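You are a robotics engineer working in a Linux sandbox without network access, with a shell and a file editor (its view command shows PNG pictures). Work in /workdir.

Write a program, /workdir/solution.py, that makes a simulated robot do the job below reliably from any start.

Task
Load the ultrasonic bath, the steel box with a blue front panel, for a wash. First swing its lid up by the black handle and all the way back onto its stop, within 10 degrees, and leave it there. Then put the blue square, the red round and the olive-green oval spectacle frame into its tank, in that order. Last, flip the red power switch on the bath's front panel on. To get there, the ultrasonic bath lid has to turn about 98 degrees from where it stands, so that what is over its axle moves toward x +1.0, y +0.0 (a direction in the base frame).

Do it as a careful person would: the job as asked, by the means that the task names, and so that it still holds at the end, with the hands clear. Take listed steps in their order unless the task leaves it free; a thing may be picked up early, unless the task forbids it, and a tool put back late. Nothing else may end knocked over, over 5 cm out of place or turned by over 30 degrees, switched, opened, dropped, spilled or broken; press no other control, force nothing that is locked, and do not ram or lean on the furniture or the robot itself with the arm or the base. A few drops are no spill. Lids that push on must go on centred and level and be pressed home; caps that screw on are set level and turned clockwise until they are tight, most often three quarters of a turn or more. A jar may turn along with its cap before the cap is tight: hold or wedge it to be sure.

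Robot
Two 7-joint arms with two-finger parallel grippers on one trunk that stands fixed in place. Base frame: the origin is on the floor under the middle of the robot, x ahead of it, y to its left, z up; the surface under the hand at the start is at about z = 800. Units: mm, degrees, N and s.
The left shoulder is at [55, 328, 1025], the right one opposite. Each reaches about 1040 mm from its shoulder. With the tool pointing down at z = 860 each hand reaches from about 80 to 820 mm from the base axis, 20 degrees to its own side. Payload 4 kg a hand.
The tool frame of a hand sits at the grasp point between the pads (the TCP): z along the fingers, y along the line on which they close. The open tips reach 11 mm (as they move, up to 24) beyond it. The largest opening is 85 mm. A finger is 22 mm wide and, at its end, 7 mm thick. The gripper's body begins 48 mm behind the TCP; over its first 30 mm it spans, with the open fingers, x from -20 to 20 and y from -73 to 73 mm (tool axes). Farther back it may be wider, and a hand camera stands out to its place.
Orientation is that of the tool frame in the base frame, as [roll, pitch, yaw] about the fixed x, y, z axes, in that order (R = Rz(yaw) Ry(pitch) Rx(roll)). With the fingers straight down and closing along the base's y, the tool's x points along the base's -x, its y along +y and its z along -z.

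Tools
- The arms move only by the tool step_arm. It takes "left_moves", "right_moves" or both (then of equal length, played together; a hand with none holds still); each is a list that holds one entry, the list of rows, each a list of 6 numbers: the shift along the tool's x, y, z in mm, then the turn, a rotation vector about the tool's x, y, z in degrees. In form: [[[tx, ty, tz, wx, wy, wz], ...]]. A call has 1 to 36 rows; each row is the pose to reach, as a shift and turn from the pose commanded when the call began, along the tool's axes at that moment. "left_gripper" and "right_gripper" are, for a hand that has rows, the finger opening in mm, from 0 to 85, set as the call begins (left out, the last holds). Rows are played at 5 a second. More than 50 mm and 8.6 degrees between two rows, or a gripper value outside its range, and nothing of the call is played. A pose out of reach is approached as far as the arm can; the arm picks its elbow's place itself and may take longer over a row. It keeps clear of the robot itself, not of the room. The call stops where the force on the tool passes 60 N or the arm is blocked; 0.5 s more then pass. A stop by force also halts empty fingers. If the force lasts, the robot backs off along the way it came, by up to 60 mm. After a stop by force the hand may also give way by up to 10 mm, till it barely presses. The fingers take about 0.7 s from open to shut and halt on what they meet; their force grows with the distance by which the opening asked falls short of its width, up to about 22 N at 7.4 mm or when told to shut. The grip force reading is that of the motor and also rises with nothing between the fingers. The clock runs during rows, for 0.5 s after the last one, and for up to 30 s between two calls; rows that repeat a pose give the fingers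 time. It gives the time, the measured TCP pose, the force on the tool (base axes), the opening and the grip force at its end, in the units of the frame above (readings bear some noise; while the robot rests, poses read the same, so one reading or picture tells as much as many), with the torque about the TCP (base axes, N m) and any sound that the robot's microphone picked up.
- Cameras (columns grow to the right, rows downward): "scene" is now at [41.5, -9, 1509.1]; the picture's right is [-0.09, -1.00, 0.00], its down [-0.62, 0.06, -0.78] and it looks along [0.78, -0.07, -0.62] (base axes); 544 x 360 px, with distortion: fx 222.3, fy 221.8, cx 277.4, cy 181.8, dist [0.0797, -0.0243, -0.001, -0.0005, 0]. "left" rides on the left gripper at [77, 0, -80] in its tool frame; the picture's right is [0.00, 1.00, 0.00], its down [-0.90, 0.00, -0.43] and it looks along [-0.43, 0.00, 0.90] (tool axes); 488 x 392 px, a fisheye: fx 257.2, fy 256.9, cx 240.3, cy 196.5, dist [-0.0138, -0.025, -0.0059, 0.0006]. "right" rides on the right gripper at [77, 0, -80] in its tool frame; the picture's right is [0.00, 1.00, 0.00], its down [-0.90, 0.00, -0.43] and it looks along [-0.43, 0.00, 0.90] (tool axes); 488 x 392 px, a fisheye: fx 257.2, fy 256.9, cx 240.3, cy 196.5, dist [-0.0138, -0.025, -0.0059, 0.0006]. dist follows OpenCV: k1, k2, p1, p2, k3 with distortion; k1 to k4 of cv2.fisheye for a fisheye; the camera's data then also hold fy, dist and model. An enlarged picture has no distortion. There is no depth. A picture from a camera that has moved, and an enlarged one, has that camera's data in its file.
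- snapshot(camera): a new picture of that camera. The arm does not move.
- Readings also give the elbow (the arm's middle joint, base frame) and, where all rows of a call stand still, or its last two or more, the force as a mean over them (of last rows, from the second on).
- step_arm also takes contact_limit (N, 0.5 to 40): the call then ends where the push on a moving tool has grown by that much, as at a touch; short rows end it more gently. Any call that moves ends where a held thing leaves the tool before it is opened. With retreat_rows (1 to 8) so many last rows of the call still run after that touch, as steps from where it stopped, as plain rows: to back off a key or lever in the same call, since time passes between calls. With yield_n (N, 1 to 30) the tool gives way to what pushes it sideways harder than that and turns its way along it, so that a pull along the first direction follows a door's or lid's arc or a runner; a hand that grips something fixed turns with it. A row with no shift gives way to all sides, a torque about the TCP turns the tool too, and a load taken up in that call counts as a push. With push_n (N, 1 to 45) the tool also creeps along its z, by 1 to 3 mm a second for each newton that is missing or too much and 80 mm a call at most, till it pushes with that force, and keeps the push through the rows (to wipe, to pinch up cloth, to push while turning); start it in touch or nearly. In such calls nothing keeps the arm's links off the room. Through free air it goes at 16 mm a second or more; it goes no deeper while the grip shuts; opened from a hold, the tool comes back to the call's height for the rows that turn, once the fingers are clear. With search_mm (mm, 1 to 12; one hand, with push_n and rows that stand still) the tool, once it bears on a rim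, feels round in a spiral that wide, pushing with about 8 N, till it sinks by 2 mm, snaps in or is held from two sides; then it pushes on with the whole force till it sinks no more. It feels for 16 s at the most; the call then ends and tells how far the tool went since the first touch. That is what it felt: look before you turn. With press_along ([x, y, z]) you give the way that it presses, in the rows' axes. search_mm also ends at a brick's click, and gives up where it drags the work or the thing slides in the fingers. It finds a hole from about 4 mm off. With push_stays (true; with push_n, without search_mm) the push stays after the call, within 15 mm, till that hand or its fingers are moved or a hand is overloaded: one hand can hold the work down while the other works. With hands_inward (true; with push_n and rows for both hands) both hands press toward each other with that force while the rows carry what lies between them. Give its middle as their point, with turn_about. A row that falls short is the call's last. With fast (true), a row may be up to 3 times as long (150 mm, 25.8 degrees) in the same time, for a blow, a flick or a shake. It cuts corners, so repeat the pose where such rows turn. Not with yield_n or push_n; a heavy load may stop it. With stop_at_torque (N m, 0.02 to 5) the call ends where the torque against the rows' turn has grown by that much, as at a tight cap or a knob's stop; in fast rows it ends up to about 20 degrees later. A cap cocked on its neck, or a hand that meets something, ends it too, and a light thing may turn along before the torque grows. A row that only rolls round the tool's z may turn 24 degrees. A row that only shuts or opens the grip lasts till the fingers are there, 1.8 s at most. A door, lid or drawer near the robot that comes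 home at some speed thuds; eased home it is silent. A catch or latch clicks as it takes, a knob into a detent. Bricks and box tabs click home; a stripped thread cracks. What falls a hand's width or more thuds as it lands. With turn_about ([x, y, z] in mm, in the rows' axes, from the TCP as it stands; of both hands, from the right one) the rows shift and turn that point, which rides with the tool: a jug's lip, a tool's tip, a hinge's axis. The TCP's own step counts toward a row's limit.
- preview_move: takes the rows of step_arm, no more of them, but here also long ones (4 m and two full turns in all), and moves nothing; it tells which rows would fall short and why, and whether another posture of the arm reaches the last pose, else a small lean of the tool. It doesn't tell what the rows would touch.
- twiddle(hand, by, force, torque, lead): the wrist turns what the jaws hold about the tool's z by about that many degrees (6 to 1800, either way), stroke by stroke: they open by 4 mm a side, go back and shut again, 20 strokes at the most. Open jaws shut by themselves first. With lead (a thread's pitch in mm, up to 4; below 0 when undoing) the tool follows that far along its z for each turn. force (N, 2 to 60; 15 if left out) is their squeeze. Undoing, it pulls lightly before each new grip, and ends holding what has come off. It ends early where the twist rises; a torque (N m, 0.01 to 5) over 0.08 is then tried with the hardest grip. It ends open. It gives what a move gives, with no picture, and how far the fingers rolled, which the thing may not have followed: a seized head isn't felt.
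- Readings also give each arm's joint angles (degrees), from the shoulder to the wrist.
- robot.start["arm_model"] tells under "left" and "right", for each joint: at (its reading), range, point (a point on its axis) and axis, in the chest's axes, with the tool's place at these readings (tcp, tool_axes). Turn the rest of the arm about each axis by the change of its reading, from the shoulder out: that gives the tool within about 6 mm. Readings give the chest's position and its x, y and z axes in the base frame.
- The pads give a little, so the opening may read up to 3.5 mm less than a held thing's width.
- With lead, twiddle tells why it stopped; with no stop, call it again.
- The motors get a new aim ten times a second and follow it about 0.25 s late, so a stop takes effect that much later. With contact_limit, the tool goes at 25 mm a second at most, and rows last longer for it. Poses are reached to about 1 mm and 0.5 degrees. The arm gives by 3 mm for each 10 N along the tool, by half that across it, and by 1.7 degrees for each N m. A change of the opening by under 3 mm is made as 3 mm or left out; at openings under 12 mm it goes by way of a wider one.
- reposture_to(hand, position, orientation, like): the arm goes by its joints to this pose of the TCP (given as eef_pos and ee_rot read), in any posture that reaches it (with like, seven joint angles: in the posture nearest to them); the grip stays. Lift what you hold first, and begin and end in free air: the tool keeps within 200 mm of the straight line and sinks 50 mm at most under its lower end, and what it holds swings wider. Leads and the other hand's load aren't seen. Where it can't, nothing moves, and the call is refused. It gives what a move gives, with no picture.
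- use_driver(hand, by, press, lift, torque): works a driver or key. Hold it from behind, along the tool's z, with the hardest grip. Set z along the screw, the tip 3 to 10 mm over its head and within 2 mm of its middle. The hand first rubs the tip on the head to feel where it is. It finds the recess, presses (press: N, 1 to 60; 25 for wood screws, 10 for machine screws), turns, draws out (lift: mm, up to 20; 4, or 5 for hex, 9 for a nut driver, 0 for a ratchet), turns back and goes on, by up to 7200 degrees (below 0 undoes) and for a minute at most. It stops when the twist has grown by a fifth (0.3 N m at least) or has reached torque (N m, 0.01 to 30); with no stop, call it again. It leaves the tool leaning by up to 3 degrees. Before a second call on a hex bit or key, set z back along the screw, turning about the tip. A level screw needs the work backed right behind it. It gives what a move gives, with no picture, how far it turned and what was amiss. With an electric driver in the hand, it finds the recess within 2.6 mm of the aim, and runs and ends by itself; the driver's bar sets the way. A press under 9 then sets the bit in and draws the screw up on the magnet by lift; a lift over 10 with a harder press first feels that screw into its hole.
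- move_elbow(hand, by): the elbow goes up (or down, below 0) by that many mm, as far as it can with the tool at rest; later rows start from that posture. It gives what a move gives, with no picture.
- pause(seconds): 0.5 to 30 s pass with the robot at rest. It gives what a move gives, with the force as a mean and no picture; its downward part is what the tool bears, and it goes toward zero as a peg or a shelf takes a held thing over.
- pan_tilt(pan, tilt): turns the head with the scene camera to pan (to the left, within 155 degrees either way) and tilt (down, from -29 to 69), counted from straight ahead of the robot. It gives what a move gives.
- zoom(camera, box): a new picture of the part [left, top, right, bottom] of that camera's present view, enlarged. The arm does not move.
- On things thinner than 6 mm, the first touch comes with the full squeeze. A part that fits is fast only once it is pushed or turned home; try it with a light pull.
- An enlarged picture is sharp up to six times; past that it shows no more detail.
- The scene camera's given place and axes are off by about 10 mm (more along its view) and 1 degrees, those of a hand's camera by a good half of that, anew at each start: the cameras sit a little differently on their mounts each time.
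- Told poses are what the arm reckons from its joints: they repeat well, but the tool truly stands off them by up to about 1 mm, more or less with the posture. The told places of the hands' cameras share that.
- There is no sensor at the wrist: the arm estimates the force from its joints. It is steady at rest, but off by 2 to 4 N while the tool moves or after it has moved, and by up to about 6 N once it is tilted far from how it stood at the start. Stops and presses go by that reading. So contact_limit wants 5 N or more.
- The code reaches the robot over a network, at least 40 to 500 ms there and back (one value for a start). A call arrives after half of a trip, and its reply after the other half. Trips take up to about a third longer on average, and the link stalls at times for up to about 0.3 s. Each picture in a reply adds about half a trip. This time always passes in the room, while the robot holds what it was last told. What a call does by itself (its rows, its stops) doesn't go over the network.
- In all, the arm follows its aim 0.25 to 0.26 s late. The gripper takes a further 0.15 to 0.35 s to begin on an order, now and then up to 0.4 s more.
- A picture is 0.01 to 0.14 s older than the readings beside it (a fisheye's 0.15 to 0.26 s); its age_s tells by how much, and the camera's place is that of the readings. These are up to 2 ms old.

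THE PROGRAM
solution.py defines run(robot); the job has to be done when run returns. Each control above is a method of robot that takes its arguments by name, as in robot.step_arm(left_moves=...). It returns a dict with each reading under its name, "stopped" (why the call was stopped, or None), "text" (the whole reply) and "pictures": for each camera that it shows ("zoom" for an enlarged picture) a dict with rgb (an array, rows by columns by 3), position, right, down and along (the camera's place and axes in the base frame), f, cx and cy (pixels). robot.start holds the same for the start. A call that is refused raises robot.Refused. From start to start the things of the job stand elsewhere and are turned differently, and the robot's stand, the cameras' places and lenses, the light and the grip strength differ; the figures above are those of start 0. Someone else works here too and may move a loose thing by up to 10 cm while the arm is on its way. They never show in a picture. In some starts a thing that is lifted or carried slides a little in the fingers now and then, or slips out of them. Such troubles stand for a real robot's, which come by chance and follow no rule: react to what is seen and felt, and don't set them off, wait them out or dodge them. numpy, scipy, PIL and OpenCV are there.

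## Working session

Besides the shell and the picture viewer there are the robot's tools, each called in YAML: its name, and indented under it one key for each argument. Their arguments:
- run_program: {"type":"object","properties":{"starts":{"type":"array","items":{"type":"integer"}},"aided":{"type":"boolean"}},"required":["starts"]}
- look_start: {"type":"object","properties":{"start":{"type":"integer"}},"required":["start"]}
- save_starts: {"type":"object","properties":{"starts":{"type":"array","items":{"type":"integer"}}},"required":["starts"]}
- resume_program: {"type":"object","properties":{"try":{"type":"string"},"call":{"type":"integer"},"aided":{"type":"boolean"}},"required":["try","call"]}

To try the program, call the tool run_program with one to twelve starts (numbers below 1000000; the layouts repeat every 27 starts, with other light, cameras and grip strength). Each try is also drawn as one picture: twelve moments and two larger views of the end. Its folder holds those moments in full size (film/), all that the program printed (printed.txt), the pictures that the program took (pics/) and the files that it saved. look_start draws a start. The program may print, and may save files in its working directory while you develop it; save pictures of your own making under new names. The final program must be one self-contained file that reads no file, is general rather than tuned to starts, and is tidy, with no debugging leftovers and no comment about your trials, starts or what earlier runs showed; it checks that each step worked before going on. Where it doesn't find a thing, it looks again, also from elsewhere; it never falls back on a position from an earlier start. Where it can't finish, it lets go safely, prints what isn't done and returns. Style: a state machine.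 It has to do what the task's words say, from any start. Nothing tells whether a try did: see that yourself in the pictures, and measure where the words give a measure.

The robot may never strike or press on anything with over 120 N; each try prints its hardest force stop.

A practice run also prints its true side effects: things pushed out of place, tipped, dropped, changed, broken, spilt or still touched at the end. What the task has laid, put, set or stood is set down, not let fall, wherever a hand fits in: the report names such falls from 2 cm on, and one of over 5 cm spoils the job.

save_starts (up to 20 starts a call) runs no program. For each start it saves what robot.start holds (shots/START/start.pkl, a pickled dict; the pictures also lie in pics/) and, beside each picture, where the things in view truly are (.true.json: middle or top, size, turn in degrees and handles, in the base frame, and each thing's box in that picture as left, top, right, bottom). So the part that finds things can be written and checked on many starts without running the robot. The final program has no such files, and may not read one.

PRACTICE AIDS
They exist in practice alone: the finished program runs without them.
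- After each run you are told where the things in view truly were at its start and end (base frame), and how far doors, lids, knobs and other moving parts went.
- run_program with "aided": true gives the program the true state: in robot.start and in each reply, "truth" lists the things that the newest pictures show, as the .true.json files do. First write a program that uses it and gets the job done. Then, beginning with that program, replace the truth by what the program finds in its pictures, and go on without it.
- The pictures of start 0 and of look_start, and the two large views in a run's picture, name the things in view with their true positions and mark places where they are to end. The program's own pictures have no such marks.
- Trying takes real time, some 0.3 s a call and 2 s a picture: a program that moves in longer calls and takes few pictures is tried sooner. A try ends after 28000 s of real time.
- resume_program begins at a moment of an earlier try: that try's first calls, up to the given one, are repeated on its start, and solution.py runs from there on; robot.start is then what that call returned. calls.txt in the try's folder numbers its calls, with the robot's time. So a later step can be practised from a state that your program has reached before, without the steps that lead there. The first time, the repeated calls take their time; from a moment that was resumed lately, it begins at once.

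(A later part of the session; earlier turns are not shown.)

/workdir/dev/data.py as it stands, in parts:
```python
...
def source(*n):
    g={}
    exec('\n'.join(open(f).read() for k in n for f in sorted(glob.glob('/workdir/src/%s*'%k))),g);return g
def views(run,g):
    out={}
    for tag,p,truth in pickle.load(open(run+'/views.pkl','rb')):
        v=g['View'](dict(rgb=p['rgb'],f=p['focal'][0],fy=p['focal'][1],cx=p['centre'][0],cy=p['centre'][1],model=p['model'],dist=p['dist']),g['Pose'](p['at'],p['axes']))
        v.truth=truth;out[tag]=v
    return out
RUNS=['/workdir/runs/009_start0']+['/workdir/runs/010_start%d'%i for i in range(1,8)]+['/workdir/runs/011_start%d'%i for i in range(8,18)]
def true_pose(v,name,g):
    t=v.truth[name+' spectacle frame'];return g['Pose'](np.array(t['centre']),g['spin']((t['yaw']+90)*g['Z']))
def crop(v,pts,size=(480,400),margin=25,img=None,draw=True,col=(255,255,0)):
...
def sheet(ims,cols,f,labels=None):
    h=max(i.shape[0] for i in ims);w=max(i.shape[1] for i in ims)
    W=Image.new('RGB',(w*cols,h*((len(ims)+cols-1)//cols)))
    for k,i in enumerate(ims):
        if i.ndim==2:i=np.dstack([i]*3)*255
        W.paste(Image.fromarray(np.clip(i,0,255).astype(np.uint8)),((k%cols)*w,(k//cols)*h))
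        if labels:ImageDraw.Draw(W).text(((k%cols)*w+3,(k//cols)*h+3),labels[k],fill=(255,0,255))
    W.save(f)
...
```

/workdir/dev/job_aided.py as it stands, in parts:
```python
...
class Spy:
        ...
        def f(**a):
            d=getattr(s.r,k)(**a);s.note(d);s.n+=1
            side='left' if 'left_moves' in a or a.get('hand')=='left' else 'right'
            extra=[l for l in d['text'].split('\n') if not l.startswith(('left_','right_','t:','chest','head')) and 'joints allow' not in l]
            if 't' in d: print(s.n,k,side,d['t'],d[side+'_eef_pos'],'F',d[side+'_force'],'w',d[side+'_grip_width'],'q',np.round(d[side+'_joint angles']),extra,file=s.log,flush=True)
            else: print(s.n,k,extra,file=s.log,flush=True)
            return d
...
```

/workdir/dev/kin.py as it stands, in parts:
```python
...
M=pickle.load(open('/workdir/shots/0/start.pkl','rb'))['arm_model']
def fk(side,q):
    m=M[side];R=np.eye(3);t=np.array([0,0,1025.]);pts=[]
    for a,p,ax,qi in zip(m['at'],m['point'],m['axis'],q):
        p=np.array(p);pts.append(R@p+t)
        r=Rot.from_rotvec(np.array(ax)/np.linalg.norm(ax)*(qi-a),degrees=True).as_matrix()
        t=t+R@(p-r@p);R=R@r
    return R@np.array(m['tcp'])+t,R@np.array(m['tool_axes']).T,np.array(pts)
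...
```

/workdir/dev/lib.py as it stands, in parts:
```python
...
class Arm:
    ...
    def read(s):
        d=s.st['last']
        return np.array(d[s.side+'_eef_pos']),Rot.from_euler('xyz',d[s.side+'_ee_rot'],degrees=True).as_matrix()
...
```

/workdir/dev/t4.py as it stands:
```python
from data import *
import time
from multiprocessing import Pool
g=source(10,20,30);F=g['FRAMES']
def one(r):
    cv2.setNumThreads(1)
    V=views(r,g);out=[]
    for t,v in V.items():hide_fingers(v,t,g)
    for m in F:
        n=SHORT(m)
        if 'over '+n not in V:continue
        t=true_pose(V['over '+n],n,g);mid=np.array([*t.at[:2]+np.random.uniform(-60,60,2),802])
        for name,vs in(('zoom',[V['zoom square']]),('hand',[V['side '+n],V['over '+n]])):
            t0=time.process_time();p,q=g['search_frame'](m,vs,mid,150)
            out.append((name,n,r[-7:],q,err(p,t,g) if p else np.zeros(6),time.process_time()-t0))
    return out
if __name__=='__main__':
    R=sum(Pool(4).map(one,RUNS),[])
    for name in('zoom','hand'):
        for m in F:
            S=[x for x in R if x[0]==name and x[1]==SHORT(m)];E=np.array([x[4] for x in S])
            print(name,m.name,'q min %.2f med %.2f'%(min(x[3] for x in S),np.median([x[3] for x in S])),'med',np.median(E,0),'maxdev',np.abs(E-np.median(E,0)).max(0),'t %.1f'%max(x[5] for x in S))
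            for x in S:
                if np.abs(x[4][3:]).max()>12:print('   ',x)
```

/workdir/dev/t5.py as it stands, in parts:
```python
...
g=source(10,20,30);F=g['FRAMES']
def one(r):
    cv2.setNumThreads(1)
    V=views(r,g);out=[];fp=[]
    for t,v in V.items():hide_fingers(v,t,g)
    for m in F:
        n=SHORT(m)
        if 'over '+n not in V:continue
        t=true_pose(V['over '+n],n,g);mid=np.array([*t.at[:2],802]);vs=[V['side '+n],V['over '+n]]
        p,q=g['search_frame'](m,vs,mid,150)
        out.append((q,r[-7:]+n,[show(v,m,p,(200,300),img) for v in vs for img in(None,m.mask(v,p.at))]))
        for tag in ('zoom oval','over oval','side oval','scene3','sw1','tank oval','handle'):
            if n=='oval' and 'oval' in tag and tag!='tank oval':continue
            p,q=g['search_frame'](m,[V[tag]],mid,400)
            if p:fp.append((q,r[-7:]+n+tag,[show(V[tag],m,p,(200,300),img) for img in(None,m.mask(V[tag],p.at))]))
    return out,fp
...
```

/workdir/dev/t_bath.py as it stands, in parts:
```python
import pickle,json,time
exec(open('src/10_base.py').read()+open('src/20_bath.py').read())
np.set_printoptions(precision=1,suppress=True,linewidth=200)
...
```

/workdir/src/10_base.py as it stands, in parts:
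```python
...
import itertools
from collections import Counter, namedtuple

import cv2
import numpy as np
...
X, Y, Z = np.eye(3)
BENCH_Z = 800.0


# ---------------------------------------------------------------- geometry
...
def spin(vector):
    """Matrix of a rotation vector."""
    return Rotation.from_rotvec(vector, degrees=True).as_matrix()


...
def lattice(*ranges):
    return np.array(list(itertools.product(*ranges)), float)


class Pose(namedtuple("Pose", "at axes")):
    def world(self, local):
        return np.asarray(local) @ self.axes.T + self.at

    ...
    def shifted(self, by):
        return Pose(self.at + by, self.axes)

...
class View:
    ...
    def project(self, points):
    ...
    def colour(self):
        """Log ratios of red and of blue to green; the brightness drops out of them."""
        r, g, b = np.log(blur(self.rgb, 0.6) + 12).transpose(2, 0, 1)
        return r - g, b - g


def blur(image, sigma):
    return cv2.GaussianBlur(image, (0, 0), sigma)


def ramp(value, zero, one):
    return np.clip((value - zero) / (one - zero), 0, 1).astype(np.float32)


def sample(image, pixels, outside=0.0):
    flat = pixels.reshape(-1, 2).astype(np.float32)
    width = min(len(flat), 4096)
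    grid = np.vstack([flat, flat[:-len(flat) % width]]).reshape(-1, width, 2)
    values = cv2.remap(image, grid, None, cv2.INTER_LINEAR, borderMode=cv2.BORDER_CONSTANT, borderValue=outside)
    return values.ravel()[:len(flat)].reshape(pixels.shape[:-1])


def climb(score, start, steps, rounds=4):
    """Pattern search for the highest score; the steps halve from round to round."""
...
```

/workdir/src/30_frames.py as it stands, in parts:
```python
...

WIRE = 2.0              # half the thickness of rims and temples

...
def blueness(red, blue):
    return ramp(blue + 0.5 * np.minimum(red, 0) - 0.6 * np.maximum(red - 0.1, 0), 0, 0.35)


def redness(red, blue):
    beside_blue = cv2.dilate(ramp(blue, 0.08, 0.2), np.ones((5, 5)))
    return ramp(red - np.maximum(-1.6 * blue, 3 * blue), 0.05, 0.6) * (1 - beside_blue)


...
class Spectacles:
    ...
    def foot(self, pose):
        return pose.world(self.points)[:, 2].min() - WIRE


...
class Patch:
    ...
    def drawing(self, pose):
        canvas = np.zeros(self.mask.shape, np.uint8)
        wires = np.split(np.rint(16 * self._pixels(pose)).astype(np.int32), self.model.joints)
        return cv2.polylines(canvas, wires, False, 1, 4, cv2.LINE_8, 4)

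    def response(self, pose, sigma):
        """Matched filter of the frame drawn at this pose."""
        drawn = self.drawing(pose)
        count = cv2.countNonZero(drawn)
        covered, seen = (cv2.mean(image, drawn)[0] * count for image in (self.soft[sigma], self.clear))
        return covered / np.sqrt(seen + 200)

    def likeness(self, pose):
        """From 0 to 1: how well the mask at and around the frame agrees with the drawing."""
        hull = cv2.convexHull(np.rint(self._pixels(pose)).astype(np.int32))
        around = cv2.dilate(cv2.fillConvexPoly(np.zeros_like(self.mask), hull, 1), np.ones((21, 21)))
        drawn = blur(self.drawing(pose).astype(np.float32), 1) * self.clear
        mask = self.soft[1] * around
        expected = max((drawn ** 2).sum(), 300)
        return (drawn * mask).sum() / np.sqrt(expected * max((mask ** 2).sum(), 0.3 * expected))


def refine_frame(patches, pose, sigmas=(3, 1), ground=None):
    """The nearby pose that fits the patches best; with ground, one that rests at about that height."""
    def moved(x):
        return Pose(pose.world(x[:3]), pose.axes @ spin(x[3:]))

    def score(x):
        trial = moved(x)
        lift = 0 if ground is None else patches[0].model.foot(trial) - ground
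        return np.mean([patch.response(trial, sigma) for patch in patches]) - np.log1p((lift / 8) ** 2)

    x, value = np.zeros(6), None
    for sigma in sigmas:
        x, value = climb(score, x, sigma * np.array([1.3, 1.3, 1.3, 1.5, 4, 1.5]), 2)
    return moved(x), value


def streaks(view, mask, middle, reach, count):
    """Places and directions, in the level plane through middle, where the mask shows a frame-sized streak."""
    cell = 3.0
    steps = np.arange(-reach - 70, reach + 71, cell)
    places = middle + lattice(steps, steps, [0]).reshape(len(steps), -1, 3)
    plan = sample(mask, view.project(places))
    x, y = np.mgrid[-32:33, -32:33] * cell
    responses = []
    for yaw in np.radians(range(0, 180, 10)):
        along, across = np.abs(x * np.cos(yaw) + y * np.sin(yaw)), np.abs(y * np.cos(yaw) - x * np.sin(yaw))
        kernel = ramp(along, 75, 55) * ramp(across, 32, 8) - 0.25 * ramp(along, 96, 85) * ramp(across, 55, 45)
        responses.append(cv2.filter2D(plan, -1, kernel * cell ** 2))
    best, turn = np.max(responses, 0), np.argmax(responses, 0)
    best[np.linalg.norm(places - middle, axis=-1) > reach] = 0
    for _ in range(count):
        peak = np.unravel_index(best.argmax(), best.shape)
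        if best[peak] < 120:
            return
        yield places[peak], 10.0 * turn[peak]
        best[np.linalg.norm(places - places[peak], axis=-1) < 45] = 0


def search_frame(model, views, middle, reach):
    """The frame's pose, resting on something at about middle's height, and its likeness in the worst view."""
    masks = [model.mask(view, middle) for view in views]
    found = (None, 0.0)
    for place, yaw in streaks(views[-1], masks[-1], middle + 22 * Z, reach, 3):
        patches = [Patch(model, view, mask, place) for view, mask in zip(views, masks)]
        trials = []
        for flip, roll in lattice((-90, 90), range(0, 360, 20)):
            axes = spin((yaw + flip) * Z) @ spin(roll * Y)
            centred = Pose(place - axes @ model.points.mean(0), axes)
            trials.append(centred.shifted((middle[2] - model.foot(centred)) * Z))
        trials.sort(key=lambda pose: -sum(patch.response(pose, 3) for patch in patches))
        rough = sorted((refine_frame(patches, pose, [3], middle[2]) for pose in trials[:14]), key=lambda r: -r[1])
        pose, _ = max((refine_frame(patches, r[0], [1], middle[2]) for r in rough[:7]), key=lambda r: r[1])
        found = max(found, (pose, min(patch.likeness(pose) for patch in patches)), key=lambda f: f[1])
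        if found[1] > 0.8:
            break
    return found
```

View /workdir/pics/m2.png

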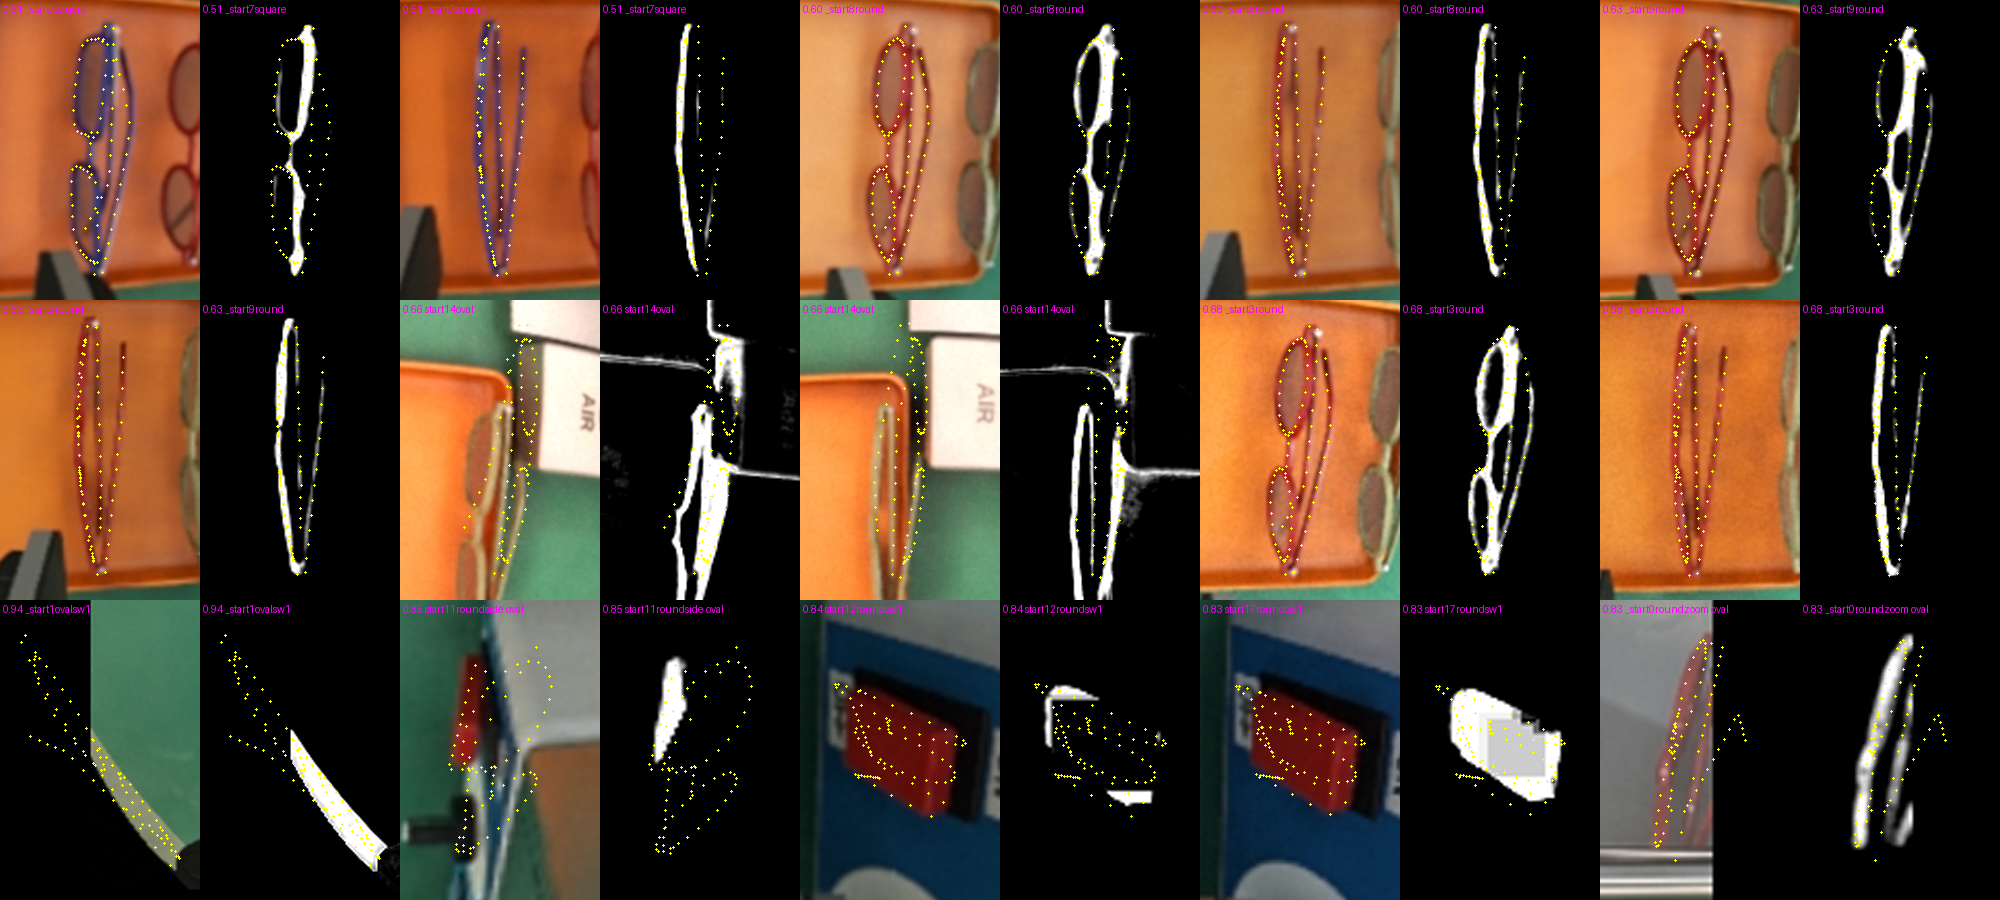

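```bash
cd /workdir/dev && cat > t6.py <<'E'
from data import *
g=source(10,20,30);F=g['FRAMES'];sample=g['sample']
rows=[]
for r in RUNS:
    V=views(r,g)
    for tag in('zoom square','over oval','hover oval'):
        v=V[tag];a,b=v.colour();br=v.rgb.max(2)
        gr=(a<-0.3)&(b<-0.05)&(b>-0.5)&(br>70);o=(a>0.35)&(b<-0.4)&(br>120)
        w=(np.hypot(a,b)<0.25)&(br>150)
        m=F[2];P=true_pose(V['over oval'],'oval',g)
        if 'zoom' in tag:P,_=g['search_frame'](m,[v],np.array([*P.at[:2],802]),60)
        uv=v.project(P.world(m.points[:50][m.points[:50,2]>8]))
        med=lambda k:[np.median(a[k]),np.median(b[k])] if k.sum()>30 else [np.nan]*2
        rows.append(med(gr)+med(o)+med(w)+[np.median(sample(a,uv)),np.median(sample(b,uv)),np.median(br[gr])])
R=np.array(rows)
print(R[[3*k+j for k in(2,7,9,14) for j in range(3)]])
for j in range(3):
    S=R[j::3];print(j,'mean',np.nanmean(S,0),'\n  sd',np.nanstd(S,0),'olive-green sd',np.nanstd(S[:,6:8]-S[:,:2],0),'olive-white',np.nanstd(S[:,6:8]-S[:,4:6],0),'olive-mid',np.nanstd(S[:,6:8]-(S[:,:2]+S[:,2:4])/2,0),'white-green',np.nanstd(S[:,4:6]-S[:,:2],0))
E
python3 t6.py
```

```text
[[ -0.58  -0.21   0.55  -0.57  -0.    -0.01   0.02  -0.27 133.  ]
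 [ -0.59  -0.19   0.48  -0.74  -0.02   0.     0.03  -0.29 136.  ]
 [ -0.59  -0.19   0.45  -0.61  -0.01   0.01  -0.04  -0.28 128.  ]
 [ -0.55  -0.2    0.6   -0.54   0.01  -0.01   0.05  -0.27 118.  ]
 [ -0.56  -0.21   0.57  -0.78   0.01  -0.01   0.07  -0.29 109.  ]
 [ -0.54  -0.21   0.55  -0.63   0.01  -0.01   0.02  -0.31 120.  ]
 [ -0.57  -0.24   0.61  -0.71   0.01  -0.03   0.09  -0.33 122.  ]
 [ -0.49  -0.26   0.52  -0.8    0.05  -0.09   0.18  -0.41 138.  ]
 [ -0.52  -0.26   0.52  -0.7    0.05  -0.1    0.05  -0.38 133.  ]
 [ -0.53  -0.24   0.59  -0.57   0.01  -0.01   0.06  -0.25 122.  ]
 [ -0.42  -0.28   0.46  -0.66   0.1   -0.08   0.19  -0.35 148.  ]
 [ -0.43  -0.28   0.6   -0.73   0.05  -0.06   0.14  -0.38 157.  ]]
0 mean [ -0.58  -0.19   0.58  -0.59  -0.01  -0.02   0.05  -0.26 120.06] 
  sd [ 0.03  0.03  0.04  0.07  0.02  0.04  0.03  0.04 12.93] olive-green sd [0.04 0.03] olive-white [0.04 0.06] olive-mid [0.04 0.03] white-green [0.01 0.05]
1 mean [ -0.55  -0.2    0.52  -0.72   0.    -0.03   0.1   -0.31 128.22] 
  sd [ 0.05  0.04  0.04  0.06  0.04  0.03  0.07  0.04 22.44] olive-green sd [0.06 0.03] olive-white [0.05 0.03] olive-mid [0.06 0.04] white-green [0.02 0.03]
2 mean [ -0.56  -0.2    0.51  -0.62   0.    -0.03   0.    -0.3  125.28] 
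  sd [ 0.04  0.03  0.04  0.07  0.03  0.03  0.04  0.04 20.84] olive-green sd [0.02 0.01] olive-white [0.03 0.03] olive-mid [0.02 0.03] white-green [0.03 0.03]
```

```bash
cd /workdir && python3 - <<'E'
s=open('src/10_base.py').read()
s=s.replace('''        """Log ratios of red and of blue to green; the brightness drops out of them."""
        r, g, b = np.log(blur(self.rgb, 0.6) + 12).transpose(2, 0, 1)
        return r - g, b - g
''','''        """Log ratios of red and of blue to green, with the colour cast taken out where the bench shows."""
        r, g, b = np.log(blur(self.rgb, 0.6) + 12).transpose(2, 0, 1)
        ratios = np.stack([r - g, b - g], -1)
        casts = (ratios - BENCH_COLOUR)[g > np.log(80)]
        casts = casts[(np.abs(casts) < [0.25, 0.16]).all(1)]
        return (ratios - (np.median(casts, 0) if len(casts) > 2000 else 0)).astype(np.float32).transpose(2, 0, 1)
''')
s=s.replace("BENCH_Z = 800.0\n","BENCH_Z = 800.0\nBENCH_COLOUR = np.array([-0.57, -0.19])\n")
open('src/10_base.py','w').write(s)
s=open('src/30_frames.py').read()
s=s.replace("ramp(red - np.maximum(-1.6 * blue, 3 * blue), 0.05, 0.6)","ramp(red - np.maximum(-1.2 * blue, 3 * blue), 0.1, 0.65)")
s=s.replace("ramp(blue + 0.5 * np.minimum(red, 0) - 0.6 * np.maximum(red - 0.1, 0), 0, 0.35)","ramp(blue + 0.5 * np.minimum(red, 0) - 0.3 * np.maximum(red - 0.3, 0), 0, 0.3)")
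s=s.replace('''        return cv2.polylines(canvas, wires, False, 1, 4, cv2.LINE_8, 4)''','''        cv2.polylines(canvas, wires[-2:], False, 1, T2, cv2.LINE_8, 4)
        return cv2.polylines(canvas, wires[:-2], False, 1, T1, cv2.LINE_8, 4)''')
s=s.replace("WIRE = 2.0 ","T1,T2=4,2\nWIRE = 2.0 ")
s=s.replace('''        drawn = blur(self.drawing(pose).astype(np.float32), 1) * self.clear
        mask = self.soft[1] * around
        expected = max((drawn ** 2).sum(), 300)
        return (drawn * mask).sum() / np.sqrt(expected * max((mask ** 2).sum(), 0.3 * expected))''','''        whole = blur(self.drawing(pose).astype(np.float32), 1)
        drawn, mask = whole * self.clear, self.soft[1] * around
        expected = max((drawn ** 2).sum(), 0.75 * (whole ** 2).sum(), 600)
        return (drawn * mask).sum() / np.sqrt(expected * max((mask ** 2).sum(), 0.3 * expected))''')
a=s.index("        trials = []\n");b=s.index("        found = max(found")
s=s[:a]+'''        trials = []
        for flip, roll in lattice((-90, 90), range(0, 360, 20)):
            axes = spin((yaw + flip) * Z) @ spin(roll * Y)
            centred = Pose(place - axes @ model.points.mean(0), axes)
            resting = centred.shifted((middle[2] - model.foot(centred)) * Z)
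            shifts = lattice(range(-30, 31, 15), (-7, 0, 7), [0]) @ spin(yaw * Z).T
            trials.append(max(((sum(patch.response(resting.shifted(s), 3) for patch in patches), resting.shifted(s))
                               for s in shifts), key=first))
        for sigma, count in (3, 14), (1, 7):
            trials = [refine_frame(patches, pose, sigma, middle[2])
                      for _, pose in sorted(trials, key=first, reverse=True)[:count]]
        pose = max(trials, key=first)[1]
'''+s[b:]
s=s.replace('''        found = max(found, (pose, min(patch.likeness(pose) for patch in patches)), key=lambda f: f[1])
        if found[1] > 0.8:''','''        found = max(found, (min(patch.likeness(pose) for patch in patches), pose), key=first)
        if found[0] > 0.8:''').replace("found = (None, 0.0)","found = (0.0, None)")
s=s.replace('''    """The frame's pose, resting on something at about middle's height, and its likeness in the worst view."""''','''    """The frame's likeness in the worst view, and its pose, resting on something at about middle's height."""''')
a=s.index("def refine_frame");b=s.index("def streaks")
s=s[:a]+'''def refine_frame(patches, pose, sigma, ground=None):
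    """Score and pose of the best fit nearby; with ground, of one that rests at about that height."""
    def moved(x):
        return Pose(pose.world(x[:3]), pose.axes @ spin(x[3:]))

    def score(x):
        trial = moved(x)
        lift = 0 if ground is None else patches[0].model.foot(trial) - ground
        return np.mean([patch.response(trial, sigma) for patch in patches]) - np.log1p((lift / 8) ** 2)

    x, value = climb(score, np.zeros(6), sigma * np.array([1.3, 1.3, 1.3, 1.5, 4, 1.5]), 2)
    return value, moved(x)


'''+s[b:]
open('src/30_frames.py','w').write(s)
s=open('src/10_base.py').read()
s=s.replace("from collections import Counter, namedtuple\n","from collections import Counter, namedtuple\nfrom operator import itemgetter\n").replace("BENCH_Z = 800.0\n","first = itemgetter(0)\nBENCH_Z = 800.0\n")
open('src/10_base.py','w').write(s)
E
cd dev; sed -i "s/p,q=g\['search_frame'\]/q,p=g['search_frame']/" t4.py t5.py; sed -i "s/^def one(r):/import os\ng['T1'],g['T2']=eval(os.environ.get('T','4,2'))\ndef one(r):/" t4.py; for T in 4,2 5,3 4,3; do echo $T; T=$T python3 t4.py | cut -c1-190; done
```

```text
4,2
zoom blue square frame q min 0.91 med 0.93 med [-6.86 -0.49 -1.5   0.75 -2.    0.  ] maxdev [31.33 19.39  3.9   2.96  2.    1.54] t 0.3
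zoom red round frame q min 0.89 med 0.92 med [-8.06 -0.06 -1.68  0.   -2.    0.  ] maxdev [38.56 19.35  5.67  2.25  2.    0.79] t 0.3
zoom olive oval frame q min 0.78 med 0.86 med [-8.78 -0.19 -2.    0.   -1.09  0.  ] maxdev [34.7  19.01  8.06  3.61  2.91  3.66] t 0.7
hand blue square frame q min 0.87 med 0.92 med [-1.36  0.95  1.25  1.5  -2.    0.01] maxdev [1.91 3.62 7.32 3.74 2.01 0.89] t 0.6
hand red round frame q min 0.82 med 0.92 med [-1.1   1.17  0.47  1.5  -1.    0.  ] maxdev [1.76 3.58 3.93 3.   1.02 0.88] t 0.6
hand olive oval frame q min 0.77 med 0.86 med [-1.38  0.4   0.64  1.8   0.    0.04] maxdev [2.02 4.07 4.17 2.55 2.   0.53] t 1.7
5,3
zoom blue square frame q min 0.89 med 0.92 med [-7.01  0.06 -0.35  0.75 -2.    0.  ] maxdev [33.09 16.18  3.1   2.25  2.    1.54] t 0.3
zoom red round frame q min 0.89 med 0.93 med [-6.31  0.05 -1.5   0.37 -2.    0.  ] maxdev [32.65 18.8   4.03  2.24  2.    2.58] t 0.3
zoom olive oval frame q min 0.80 med 0.87 med [-8.81 -0.14 -2.    0.   -2.    0.  ] maxdev [36.16 21.21  5.75  5.95  2.    4.73] t 0.3
hand blue square frame q min 0.87 med 0.91 med [-1.37  0.94  1.09  2.25  0.    0.07] maxdev [2.05 3.24 7.24 4.32 2.   1.45] t 0.6
hand red round frame q min 0.65 med 0.89 med [-1.13  0.67  0.69  1.5   0.    0.05] maxdev [1.68 3.67 4.85 3.   2.02 0.8 ] t 1.7
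hand olive oval frame q min 0.80 med 0.88 med [-1.37  0.38  0.44  2.86  0.    0.49] maxdev [2.02 3.63 4.   2.11 2.02 0.63] t 0.6
4,3
zoom blue square frame q min 0.91 med 0.93 med [-6.78  0.44 -1.51  0.   -2.    0.  ] maxdev [31.66 15.36  7.21  4.02  2.    2.99] t 0.3
zoom red round frame q min 0.90 med 0.93 med [-7.51  0.84 -3.12  0.   -2.    0.  ] maxdev [34.97 19.14  5.53  2.91  2.    2.6 ] t 0.3
zoom olive oval frame q min 0.82 med 0.89 med [-8.2   0.13 -1.82  0.01 -2.    0.  ] maxdev [33.07 21.63  4.08  2.95  2.    2.25] t 0.3
hand blue square frame q min 0.87 med 0.92 med [-1.14  0.76  0.92  0.84 -2.   -0.03] maxdev [2.2  3.34 6.64 3.84 2.   1.46] t 0.6
hand red round frame q min 0.71 med 0.90 med [-1.06  0.7   0.42  0.75 -2.    0.01] maxdev [1.18 3.59 4.99 1.5  2.02 0.85] t 1.7
hand olive oval frame q min 0.83 med 0.89 med [-1.22  0.57  0.24  1.82 -0.02  0.32] maxdev [2.14 4.   4.25 2.57 1.99 0.94] t 0.6
```

```bash
cd /workdir && sed -i '/^T1,T2=4,2$/d; s/False, 1, T2,/False, 1, 2,/; s/False, 1, T1,/False, 1, 4,/' src/30_frames.py && cd dev && cat > t7.py <<'E'
from data import *
g=source(10,20,30);lattice=g['lattice']
ims=[]
for r in (RUNS[0],RUNS[3],RUNS[14]):
    V=views(r,g);c=V['scene'].truth['ultrasonic bath lid']['centre'];bath=g['bath_pose']([c[0]+2,c[1],800,0])
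    for tag in('scene2','scene3'): ims.append(crop(V[tag],bath.world(lattice([-136],(-170,170),(0,100))),(440,300),3,draw=False))
    for tag in('sw1','sw2'):
        v=V[tag];im=crop(v,bath.world(np.array([-136,135,46])+lattice((0,-9),(-10,10),(-14,14))),(440,300),30);ims.append(im)
sheet(ims,4,'/workdir/pics/m2.png')
print(V['sw1'].truth['ultrasonic bath power switch'],V['sw2'].truth['ultrasonic bath power switch'],sep='\n')
E
python3 t7.py; grep -h -B1 -A1 "heard" ../runs/01[01]_start*/log.txt | grep heard | cut -c1-130 | awk '{$1="";print}' | head -24
```

```text
{'name': 'ultrasonic bath power switch', 'centre': [476.0, -15.0, 845.0], 'handles': [[470.0, -15.0, 857.0]], 'moves': 'turns', 'axis': [0.0, 1.0, 0.0], 'pivot': [479.0, -15.0, 846.0], 'now': -0.0, 'shut_open': [0.0, 20.0]}
{'name': 'ultrasonic bath power switch', 'centre': [476.0, -15.0, 847.0], 'handles': [[475.0, -15.0, 859.0]], 'moves': 'turns', 'axis': [0.0, 1.0, 0.0], 'pivot': [479.0, -15.0, 846.0], 'now': 20.0, 'shut_open': [0.0, 20.0]}
 step_arm right 141.7 [506.0, -16.3, 870.4] F [-8.7, -4.0, 5.9] w 0.0 q [ 26. 40. -37. 113. 92. 52. -36.] ['heard: click']
 step_arm right 145.3 [505.7, -65.5, 868.7] F [-7.7, -0.3, 4.4] w 0.0 q [ 13. 42. -49. 120. 98. 58. -39.] ['heard: click']
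 step_arm right 171.1 [504.9, 85.5, 867.2] F [-9.4, -0.5, 1.2] w 0.0 q [ -92. -106. -50. 97. -103. 91. 88.] ['heard: clic
 step_arm right 161.4 [505.6, -114.5, 869.9] F [-7.9, 1.1, -0.2] w 0.0 q [ 18. 33. -31. 127. 104. 41. -44.] ['heard: click']
 step_arm right 162.1 [455.3, -65.7, 868.6] F [-6.2, 1.6, 2.9] w 0.0 q [ 86. 34. 45. 128. 98. 6. -58.] ['heard: click']
 step_arm right 147.4 [455.6, 35.4, 869.3] F [-8.4, -3.0, 3.2] w 0.0 q [ 30. 46. -48. 110. 90. 65. -40.] ['heard: click']
 step_arm right 175.5 [505.6, 35.5, 869.4] F [-8.2, -2.0, 2.4] w 0.0 q [ 39. 40. -25. 105. 82. 48. -32.] ['heard: click']
 step_arm left 83.8 [501.7, 280.1, 1011.8] F [0.4, 0.7, -0.8] w 47.9 q [ -0. 21. -10. 88. 4. 72. -100.] ['heard: thud
 step_arm right 152.4 [455.3, 86.0, 868.7] F [-5.4, 0.4, 3.6] w 0.0 q [ 51. 41. -20. 102. 76. 50. -33.] ['heard: click']
 step_arm right 183.9 [505.6, 35.8, 868.1] F [-8.3, -2.0, 4.7] w 0.0 q [ 42. 40. -20. 106. 82. 45. -33.] ['heard: click']
 step_arm right 160.4 [455.6, -62.7, 869.2] F [-11.3, -1.8, 3.9] w 0.0 q [ 25. 36. -39. 126. 96. 53. -47.] ['heard: click']
 step_arm right 167.1 [455.9, 34.4, 870.4] F [-5.5, -2.0, 2.8] w 0.0 q [ -93. -42. -138. 110. 26. 15. 8.] ['heard: clic
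 step_arm right 156.5 [455.7, -15.8, 871.4] F [-4.3, -1.4, 3.7] w 0.0 q [ 36. 35. -29. 119. 89. 49. -43.] ['heard: click']
 step_arm right 149.6 [505.7, -63.9, 869.7] F [-7.7, -0.7, 3.7] w 0.0 q [ 24. 36. -32. 120. 96. 45. -40.] ['heard: click']
 step_arm right 148.1 [506.1, 33.6, 870.4] F [-4.4, -2.1, 3.0] w 0.0 q [ 26. 47. -47. 105. 91. 63. -32.] ['heard: click']
 step_arm right 161.0 [455.1, 36.6, 869.9] F [-6.8, -2.3, 1.4] w 0.0 q [ 28. 48. -52. 110. 92. 69. -40.] ['heard: click']
 step_arm right 159.9 [455.4, -15.0, 868.6] F [-7.0, 1.3, 2.0] w 0.0 q [ -92. -40. -132. 119. 17. 6. 20.] ['heard: clic
 step_arm right 152.4 [504.9, -12.4, 868.8] F [-5.9, -0.6, 0.9] w 0.0 q [ 21. 44. -46. 112. 94. 60. -37.] ['heard: click', "s
```

View /workdir/pics/m2.png

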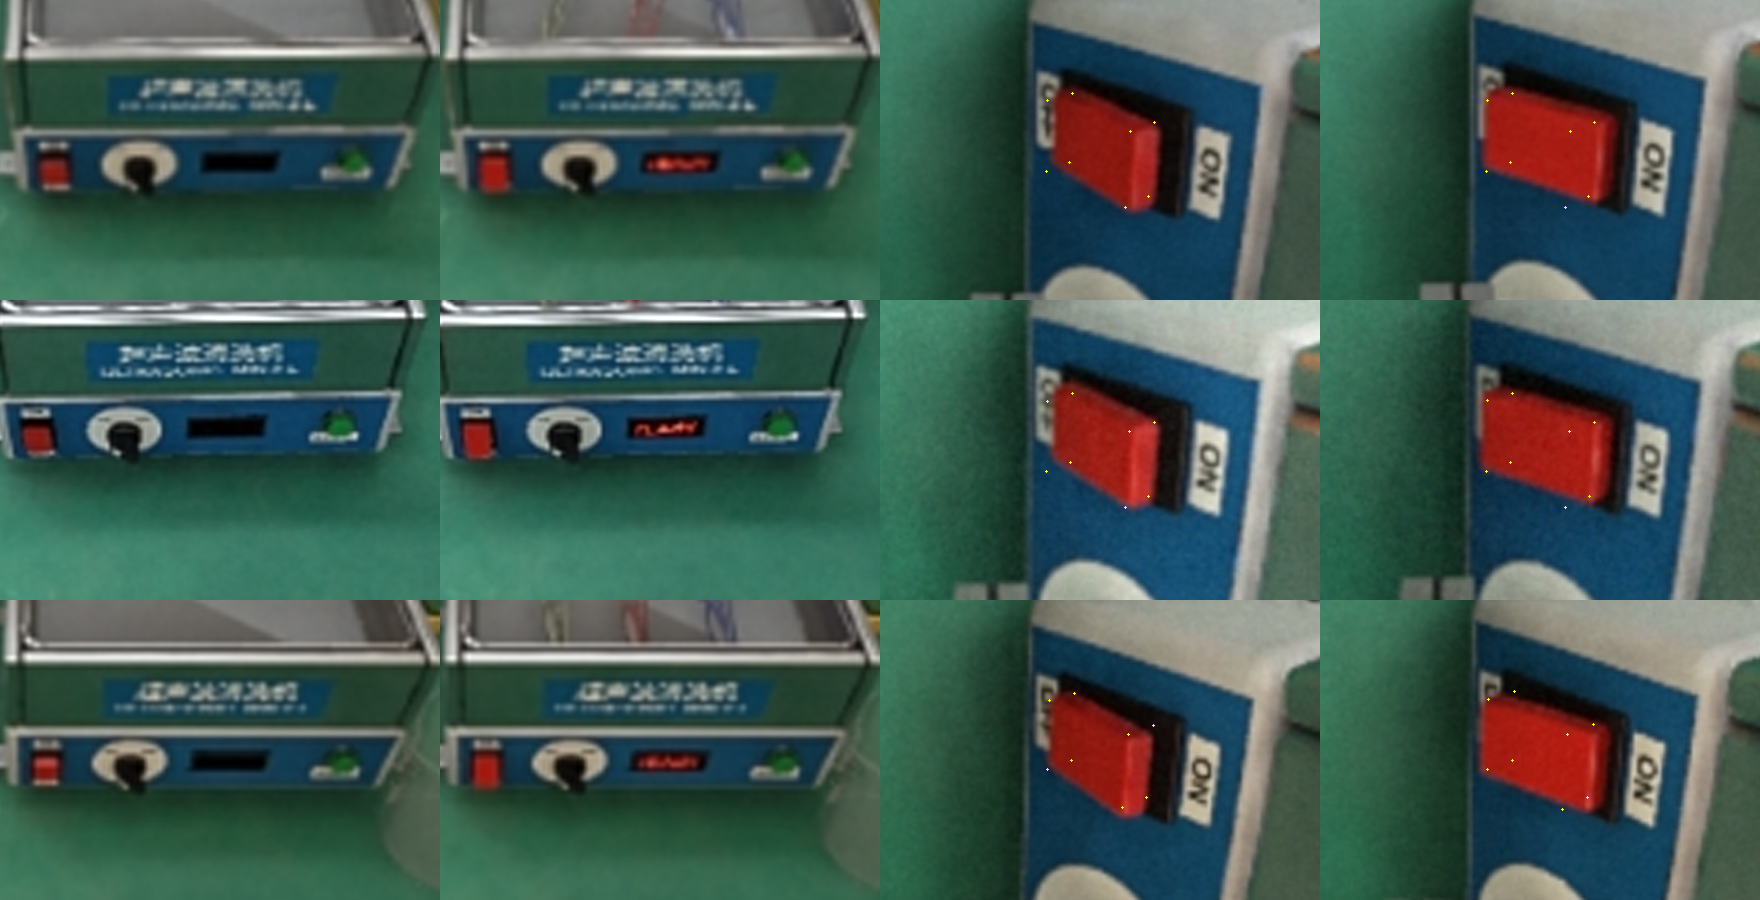

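```bash
cd /workdir && cat dev/kin.py; for s in 010_start3 011_start13; do tail -12 runs/$s/log.txt | cut -c1-150; done; grep -c reposture runs/01[01]_*/log.txt | tr '\n' ' '
```

```text
import numpy as np,pickle
from scipy.spatial.transform import Rotation as Rot
from scipy.optimize import least_squares
np.set_printoptions(precision=0,suppress=True,linewidth=200)
M=pickle.load(open('/workdir/shots/0/start.pkl','rb'))['arm_model']
def fk(side,q):
    m=M[side];R=np.eye(3);t=np.array([0,0,1025.]);pts=[]
    for a,p,ax,qi in zip(m['at'],m['point'],m['axis'],q):
        p=np.array(p);pts.append(R@p+t)
        r=Rot.from_rotvec(np.array(ax)/np.linalg.norm(ax)*(qi-a),degrees=True).as_matrix()
        t=t+R@(p-r@p);R=R@r
    return R@np.array(m['tcp'])+t,R@np.array(m['tool_axes']).T,np.array(pts)
def ik(side,p,R,q0,wz=0.002):
    def f(q):
        a,A,pts=fk(side,q)
        return np.r_[a-p,Rot.from_matrix(R.T@A).as_rotvec(degrees=True)*5,wz*(pts[3,2]-1600)]
    r=least_squares(f,q0);return r.x,np.abs(r.fun[:6]).max()
def axes(z,y):
    z=np.array(z,float);z/=np.linalg.norm(z); y=np.asarray(y,float); y=y-z*(y@z);y/=np.linalg.norm(y); return np.column_stack([np.cross(y,z),y,z])
if __name__=='__main__':
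  for side,sg in(('right',-1),('left',1)):
    print(side)
    for p in[(350,330*sg,1100),(350,0,840),(340,230,840),(650,230,840),(665,-100,920),(665,-250,920),(450,400,840)]:
      for y in[(1,0,0),(-1,0,0)]:
        R=axes((0,0,-1),y)
        q0=[0,40,0,80,0,60,0] if side=='right' else [-160,-40,180,80,0,60,0]
        q,e=ik(side,np.array(p),R,q0)
        print(p,'tool x',R[:,0],(q+180)%360-180,'%.0f'%e,fk(side,q)[2][3])
83 preview_move ['every row is in reach']
84 step_arm left 159.5 [327.7, 468.4, 1142.0] F [0.2, -0.2, 0.6] w 35.5 q [-132.    2. -104.   89.    2.   91.  -22.] []
85 preview_move ['every row is in reach']
86 step_arm right 167.8 [439.2, 84.4, 906.2] F [-1.4, -0.4, 0.4] w 0.0 q [ -85. -104.  -45.  102.  -96.   96.   88.] []
87 snapshot ['taken']
88 step_arm right 169.5 [487.3, 85.9, 865.7] F [-1.5, 0.6, -0.8] w 0.0 q [ -90. -107.  -49.   99. -102.   92.   87.] []
89 step_arm right 171.1 [504.9, 85.5, 867.2] F [-9.4, -0.5, 1.2] w 0.0 q [ -92. -106.  -50.   97. -103.   91.   88.] ['heard: click']
90 step_arm right 172.4 [443.0, 84.2, 904.7] F [-1.4, 1.0, -0.1] w 0.0 q [ -85. -104.  -46.  102.  -97.   95.   89.] []
91 snapshot ['taken']
92 preview_move ['every row is in reach']
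93 step_arm right 179.9 [329.5, -469.5, 1139.4] F [-0.2, 1.0, -0.4] w 0.0 q [-142.  -33.  -64.   89.  -30.  104.   24.] []
94 snapshot ['taken']
79 step_arm right 156.4 [604.8, -26.0, 1065.1] F [0.4, -0.4, -0.2] w 35.6 q [-142.  -54. -121.   26.  -47.  110.  -15.] []
80 snapshot ['taken']
81 preview_move ['every row is in reach']
82 step_arm right 163.6 [390.4, 34.4, 907.4] F [-0.2, -1.3, 1.2] w 0.0 q [ -78.  -37. -130.  114.   21.   22.    9.] []
83 snapshot ['taken']
84 step_arm right 165.4 [437.4, 35.6, 867.9] F [-0.4, -2.7, 0.4] w 0.0 q [ -90.  -42. -136.  112.   26.   15.    6.] []
85 step_arm right 167.1 [455.9, 34.4, 870.4] F [-5.5, -2.0, 2.8] w 0.0 q [ -93.  -42. -138.  110.   26.   15.    8.] ['heard: click']
86 step_arm right 168.6 [391.2, 34.1, 907.7] F [-0.3, -0.2, 1.0] w 0.0 q [ -80.  -36. -132.  114.   25.   22.    6.] []
87 snapshot ['taken']
88 preview_move ['every row is in reach']
89 step_arm right 176.1 [330.2, -469.0, 1140.0] F [-0.5, -0.3, 0.6] w 0.0 q [-100.   24. -104.   89.   23.   96.  -53.] []
90 snapshot ['taken']
runs/010_start1/log.txt:2 runs/010_start2/log.txt:2 runs/010_start3/log.txt:2 runs/010_start4/log.txt:2 runs/010_start5/log.txt:2 runs/010_start6/log.txt:2 runs/010_start7/log.txt:2 runs/010_start8/log.txt:2 runs/011_start10/log.txt:2 runs/011_start11/log.txt:2 runs/011_start12/log.txt:2 runs/011_start13/log.txt:2 runs/011_start14/log.txt:2 runs/011_start15/log.txt:2 runs/011_start16/log.txt:2 runs/011_start17/log.txt:2 runs/011_start8/log.txt:2 runs/011_start9/log.txt:2 
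```

```bash
cd /workdir/dev && cat > elb.py <<'E'
import re,glob,sys
from kin import *
for f in sorted(sum([glob.glob(a) for a in sys.argv[1:]],[])):
    rows=[]
    for l in open(f):
        m=re.match(r'(\d+) \w+ (left|right) .* q \[([^\]]*)\]',l)
        if m:
            q=np.array(m[3].split(),float);p,_,pts=fk(m[2],q);rows.append((pts[3,2],int(m[1]),m[2],pts[3],p))
    r=min(rows,key=lambda r:r[0]);print(f.split('/')[-2],*r[1:])
E
python3 elb.py '../runs/01[01]_*/log.txt'; python3 - <<'E'
from kin import *
for side in('left','right'):
    print(side,[np.round(r) for r in M[side]['range']]);print(np.array(M[side]['point']))
E
```

```text
010_start1 70 right [ 364.  -66. 1145.] [553. 216. 844.]
010_start2 70 right [ 381.  -90. 1153.] [560. 212. 854.]
010_start3 88 right [ 52.  71. 897.] [489.  78. 864.]
010_start4 70 right [ 418. -172. 1180.] [601.  79. 846.]
010_start5 70 right [ 298.  -24. 1188.] [514. 218. 844.]
010_start6 70 right [ 357.  -64. 1160.] [465. 228. 847.]
010_start7 32 right [ 334.  -38. 1153.] [442. 331. 851.]
010_start8 13 right [ 334. -237. 1330.] [ 703. -153. 1290.]
011_start10 55 left [ 371.  157. 1250.] [607. -42. 983.]
011_start11 52 right [ 365.  -66. 1146.] [546. 227. 852.]
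011_start12 70 right [ 367. -161. 1258.] [438. 129. 850.]
011_start13 70 right [ 224.   27. 1178.] [463. 232. 855.]
011_start14 51 right [ 334.  -37. 1153.] [449. 280. 856.]
011_start15 70 right [ 400. -125. 1165.] [632. 125. 844.]
011_start16 33 right [ 382.  -88. 1145.] [593. 226. 857.]
011_start17 70 right [ 385. -104. 1167.] [511. 189. 850.]
011_start8 51 right [ 395. -113. 1159.] [607. 180. 857.]
011_start9 51 right [ 400. -118. 1152.] [613. 173. 848.]
left [array([-175.,  175.]), array([-126.,  126.]), array([-175.,  175.]), array([  2., 145.]), array([-175.,  175.]), array([-117.,  117.]), array([-175.,  175.])]
[[  60.  330. -128.]
 [  55.  328.    0.]
 [  75.  253.  196.]
 [ 104.  174.  389.]
 [ 284.  280.  405.]
 [ 373.  335.  414.]
 [ 374.  335.  246.]]
right [array([-175.,  175.]), array([-126.,  126.]), array([-175.,  175.]), array([  2., 145.]), array([-175.,  175.]), array([-117.,  117.]), array([-175.,  175.])]
[[  60. -330. -128.]
 [  55. -332.    0.]
 [  79. -418.  190.]
 [ 106. -498.  383.]
 [ 282. -389.  405.]
 [ 373. -335.  414.]
 [ 374. -335.  247.]]
```

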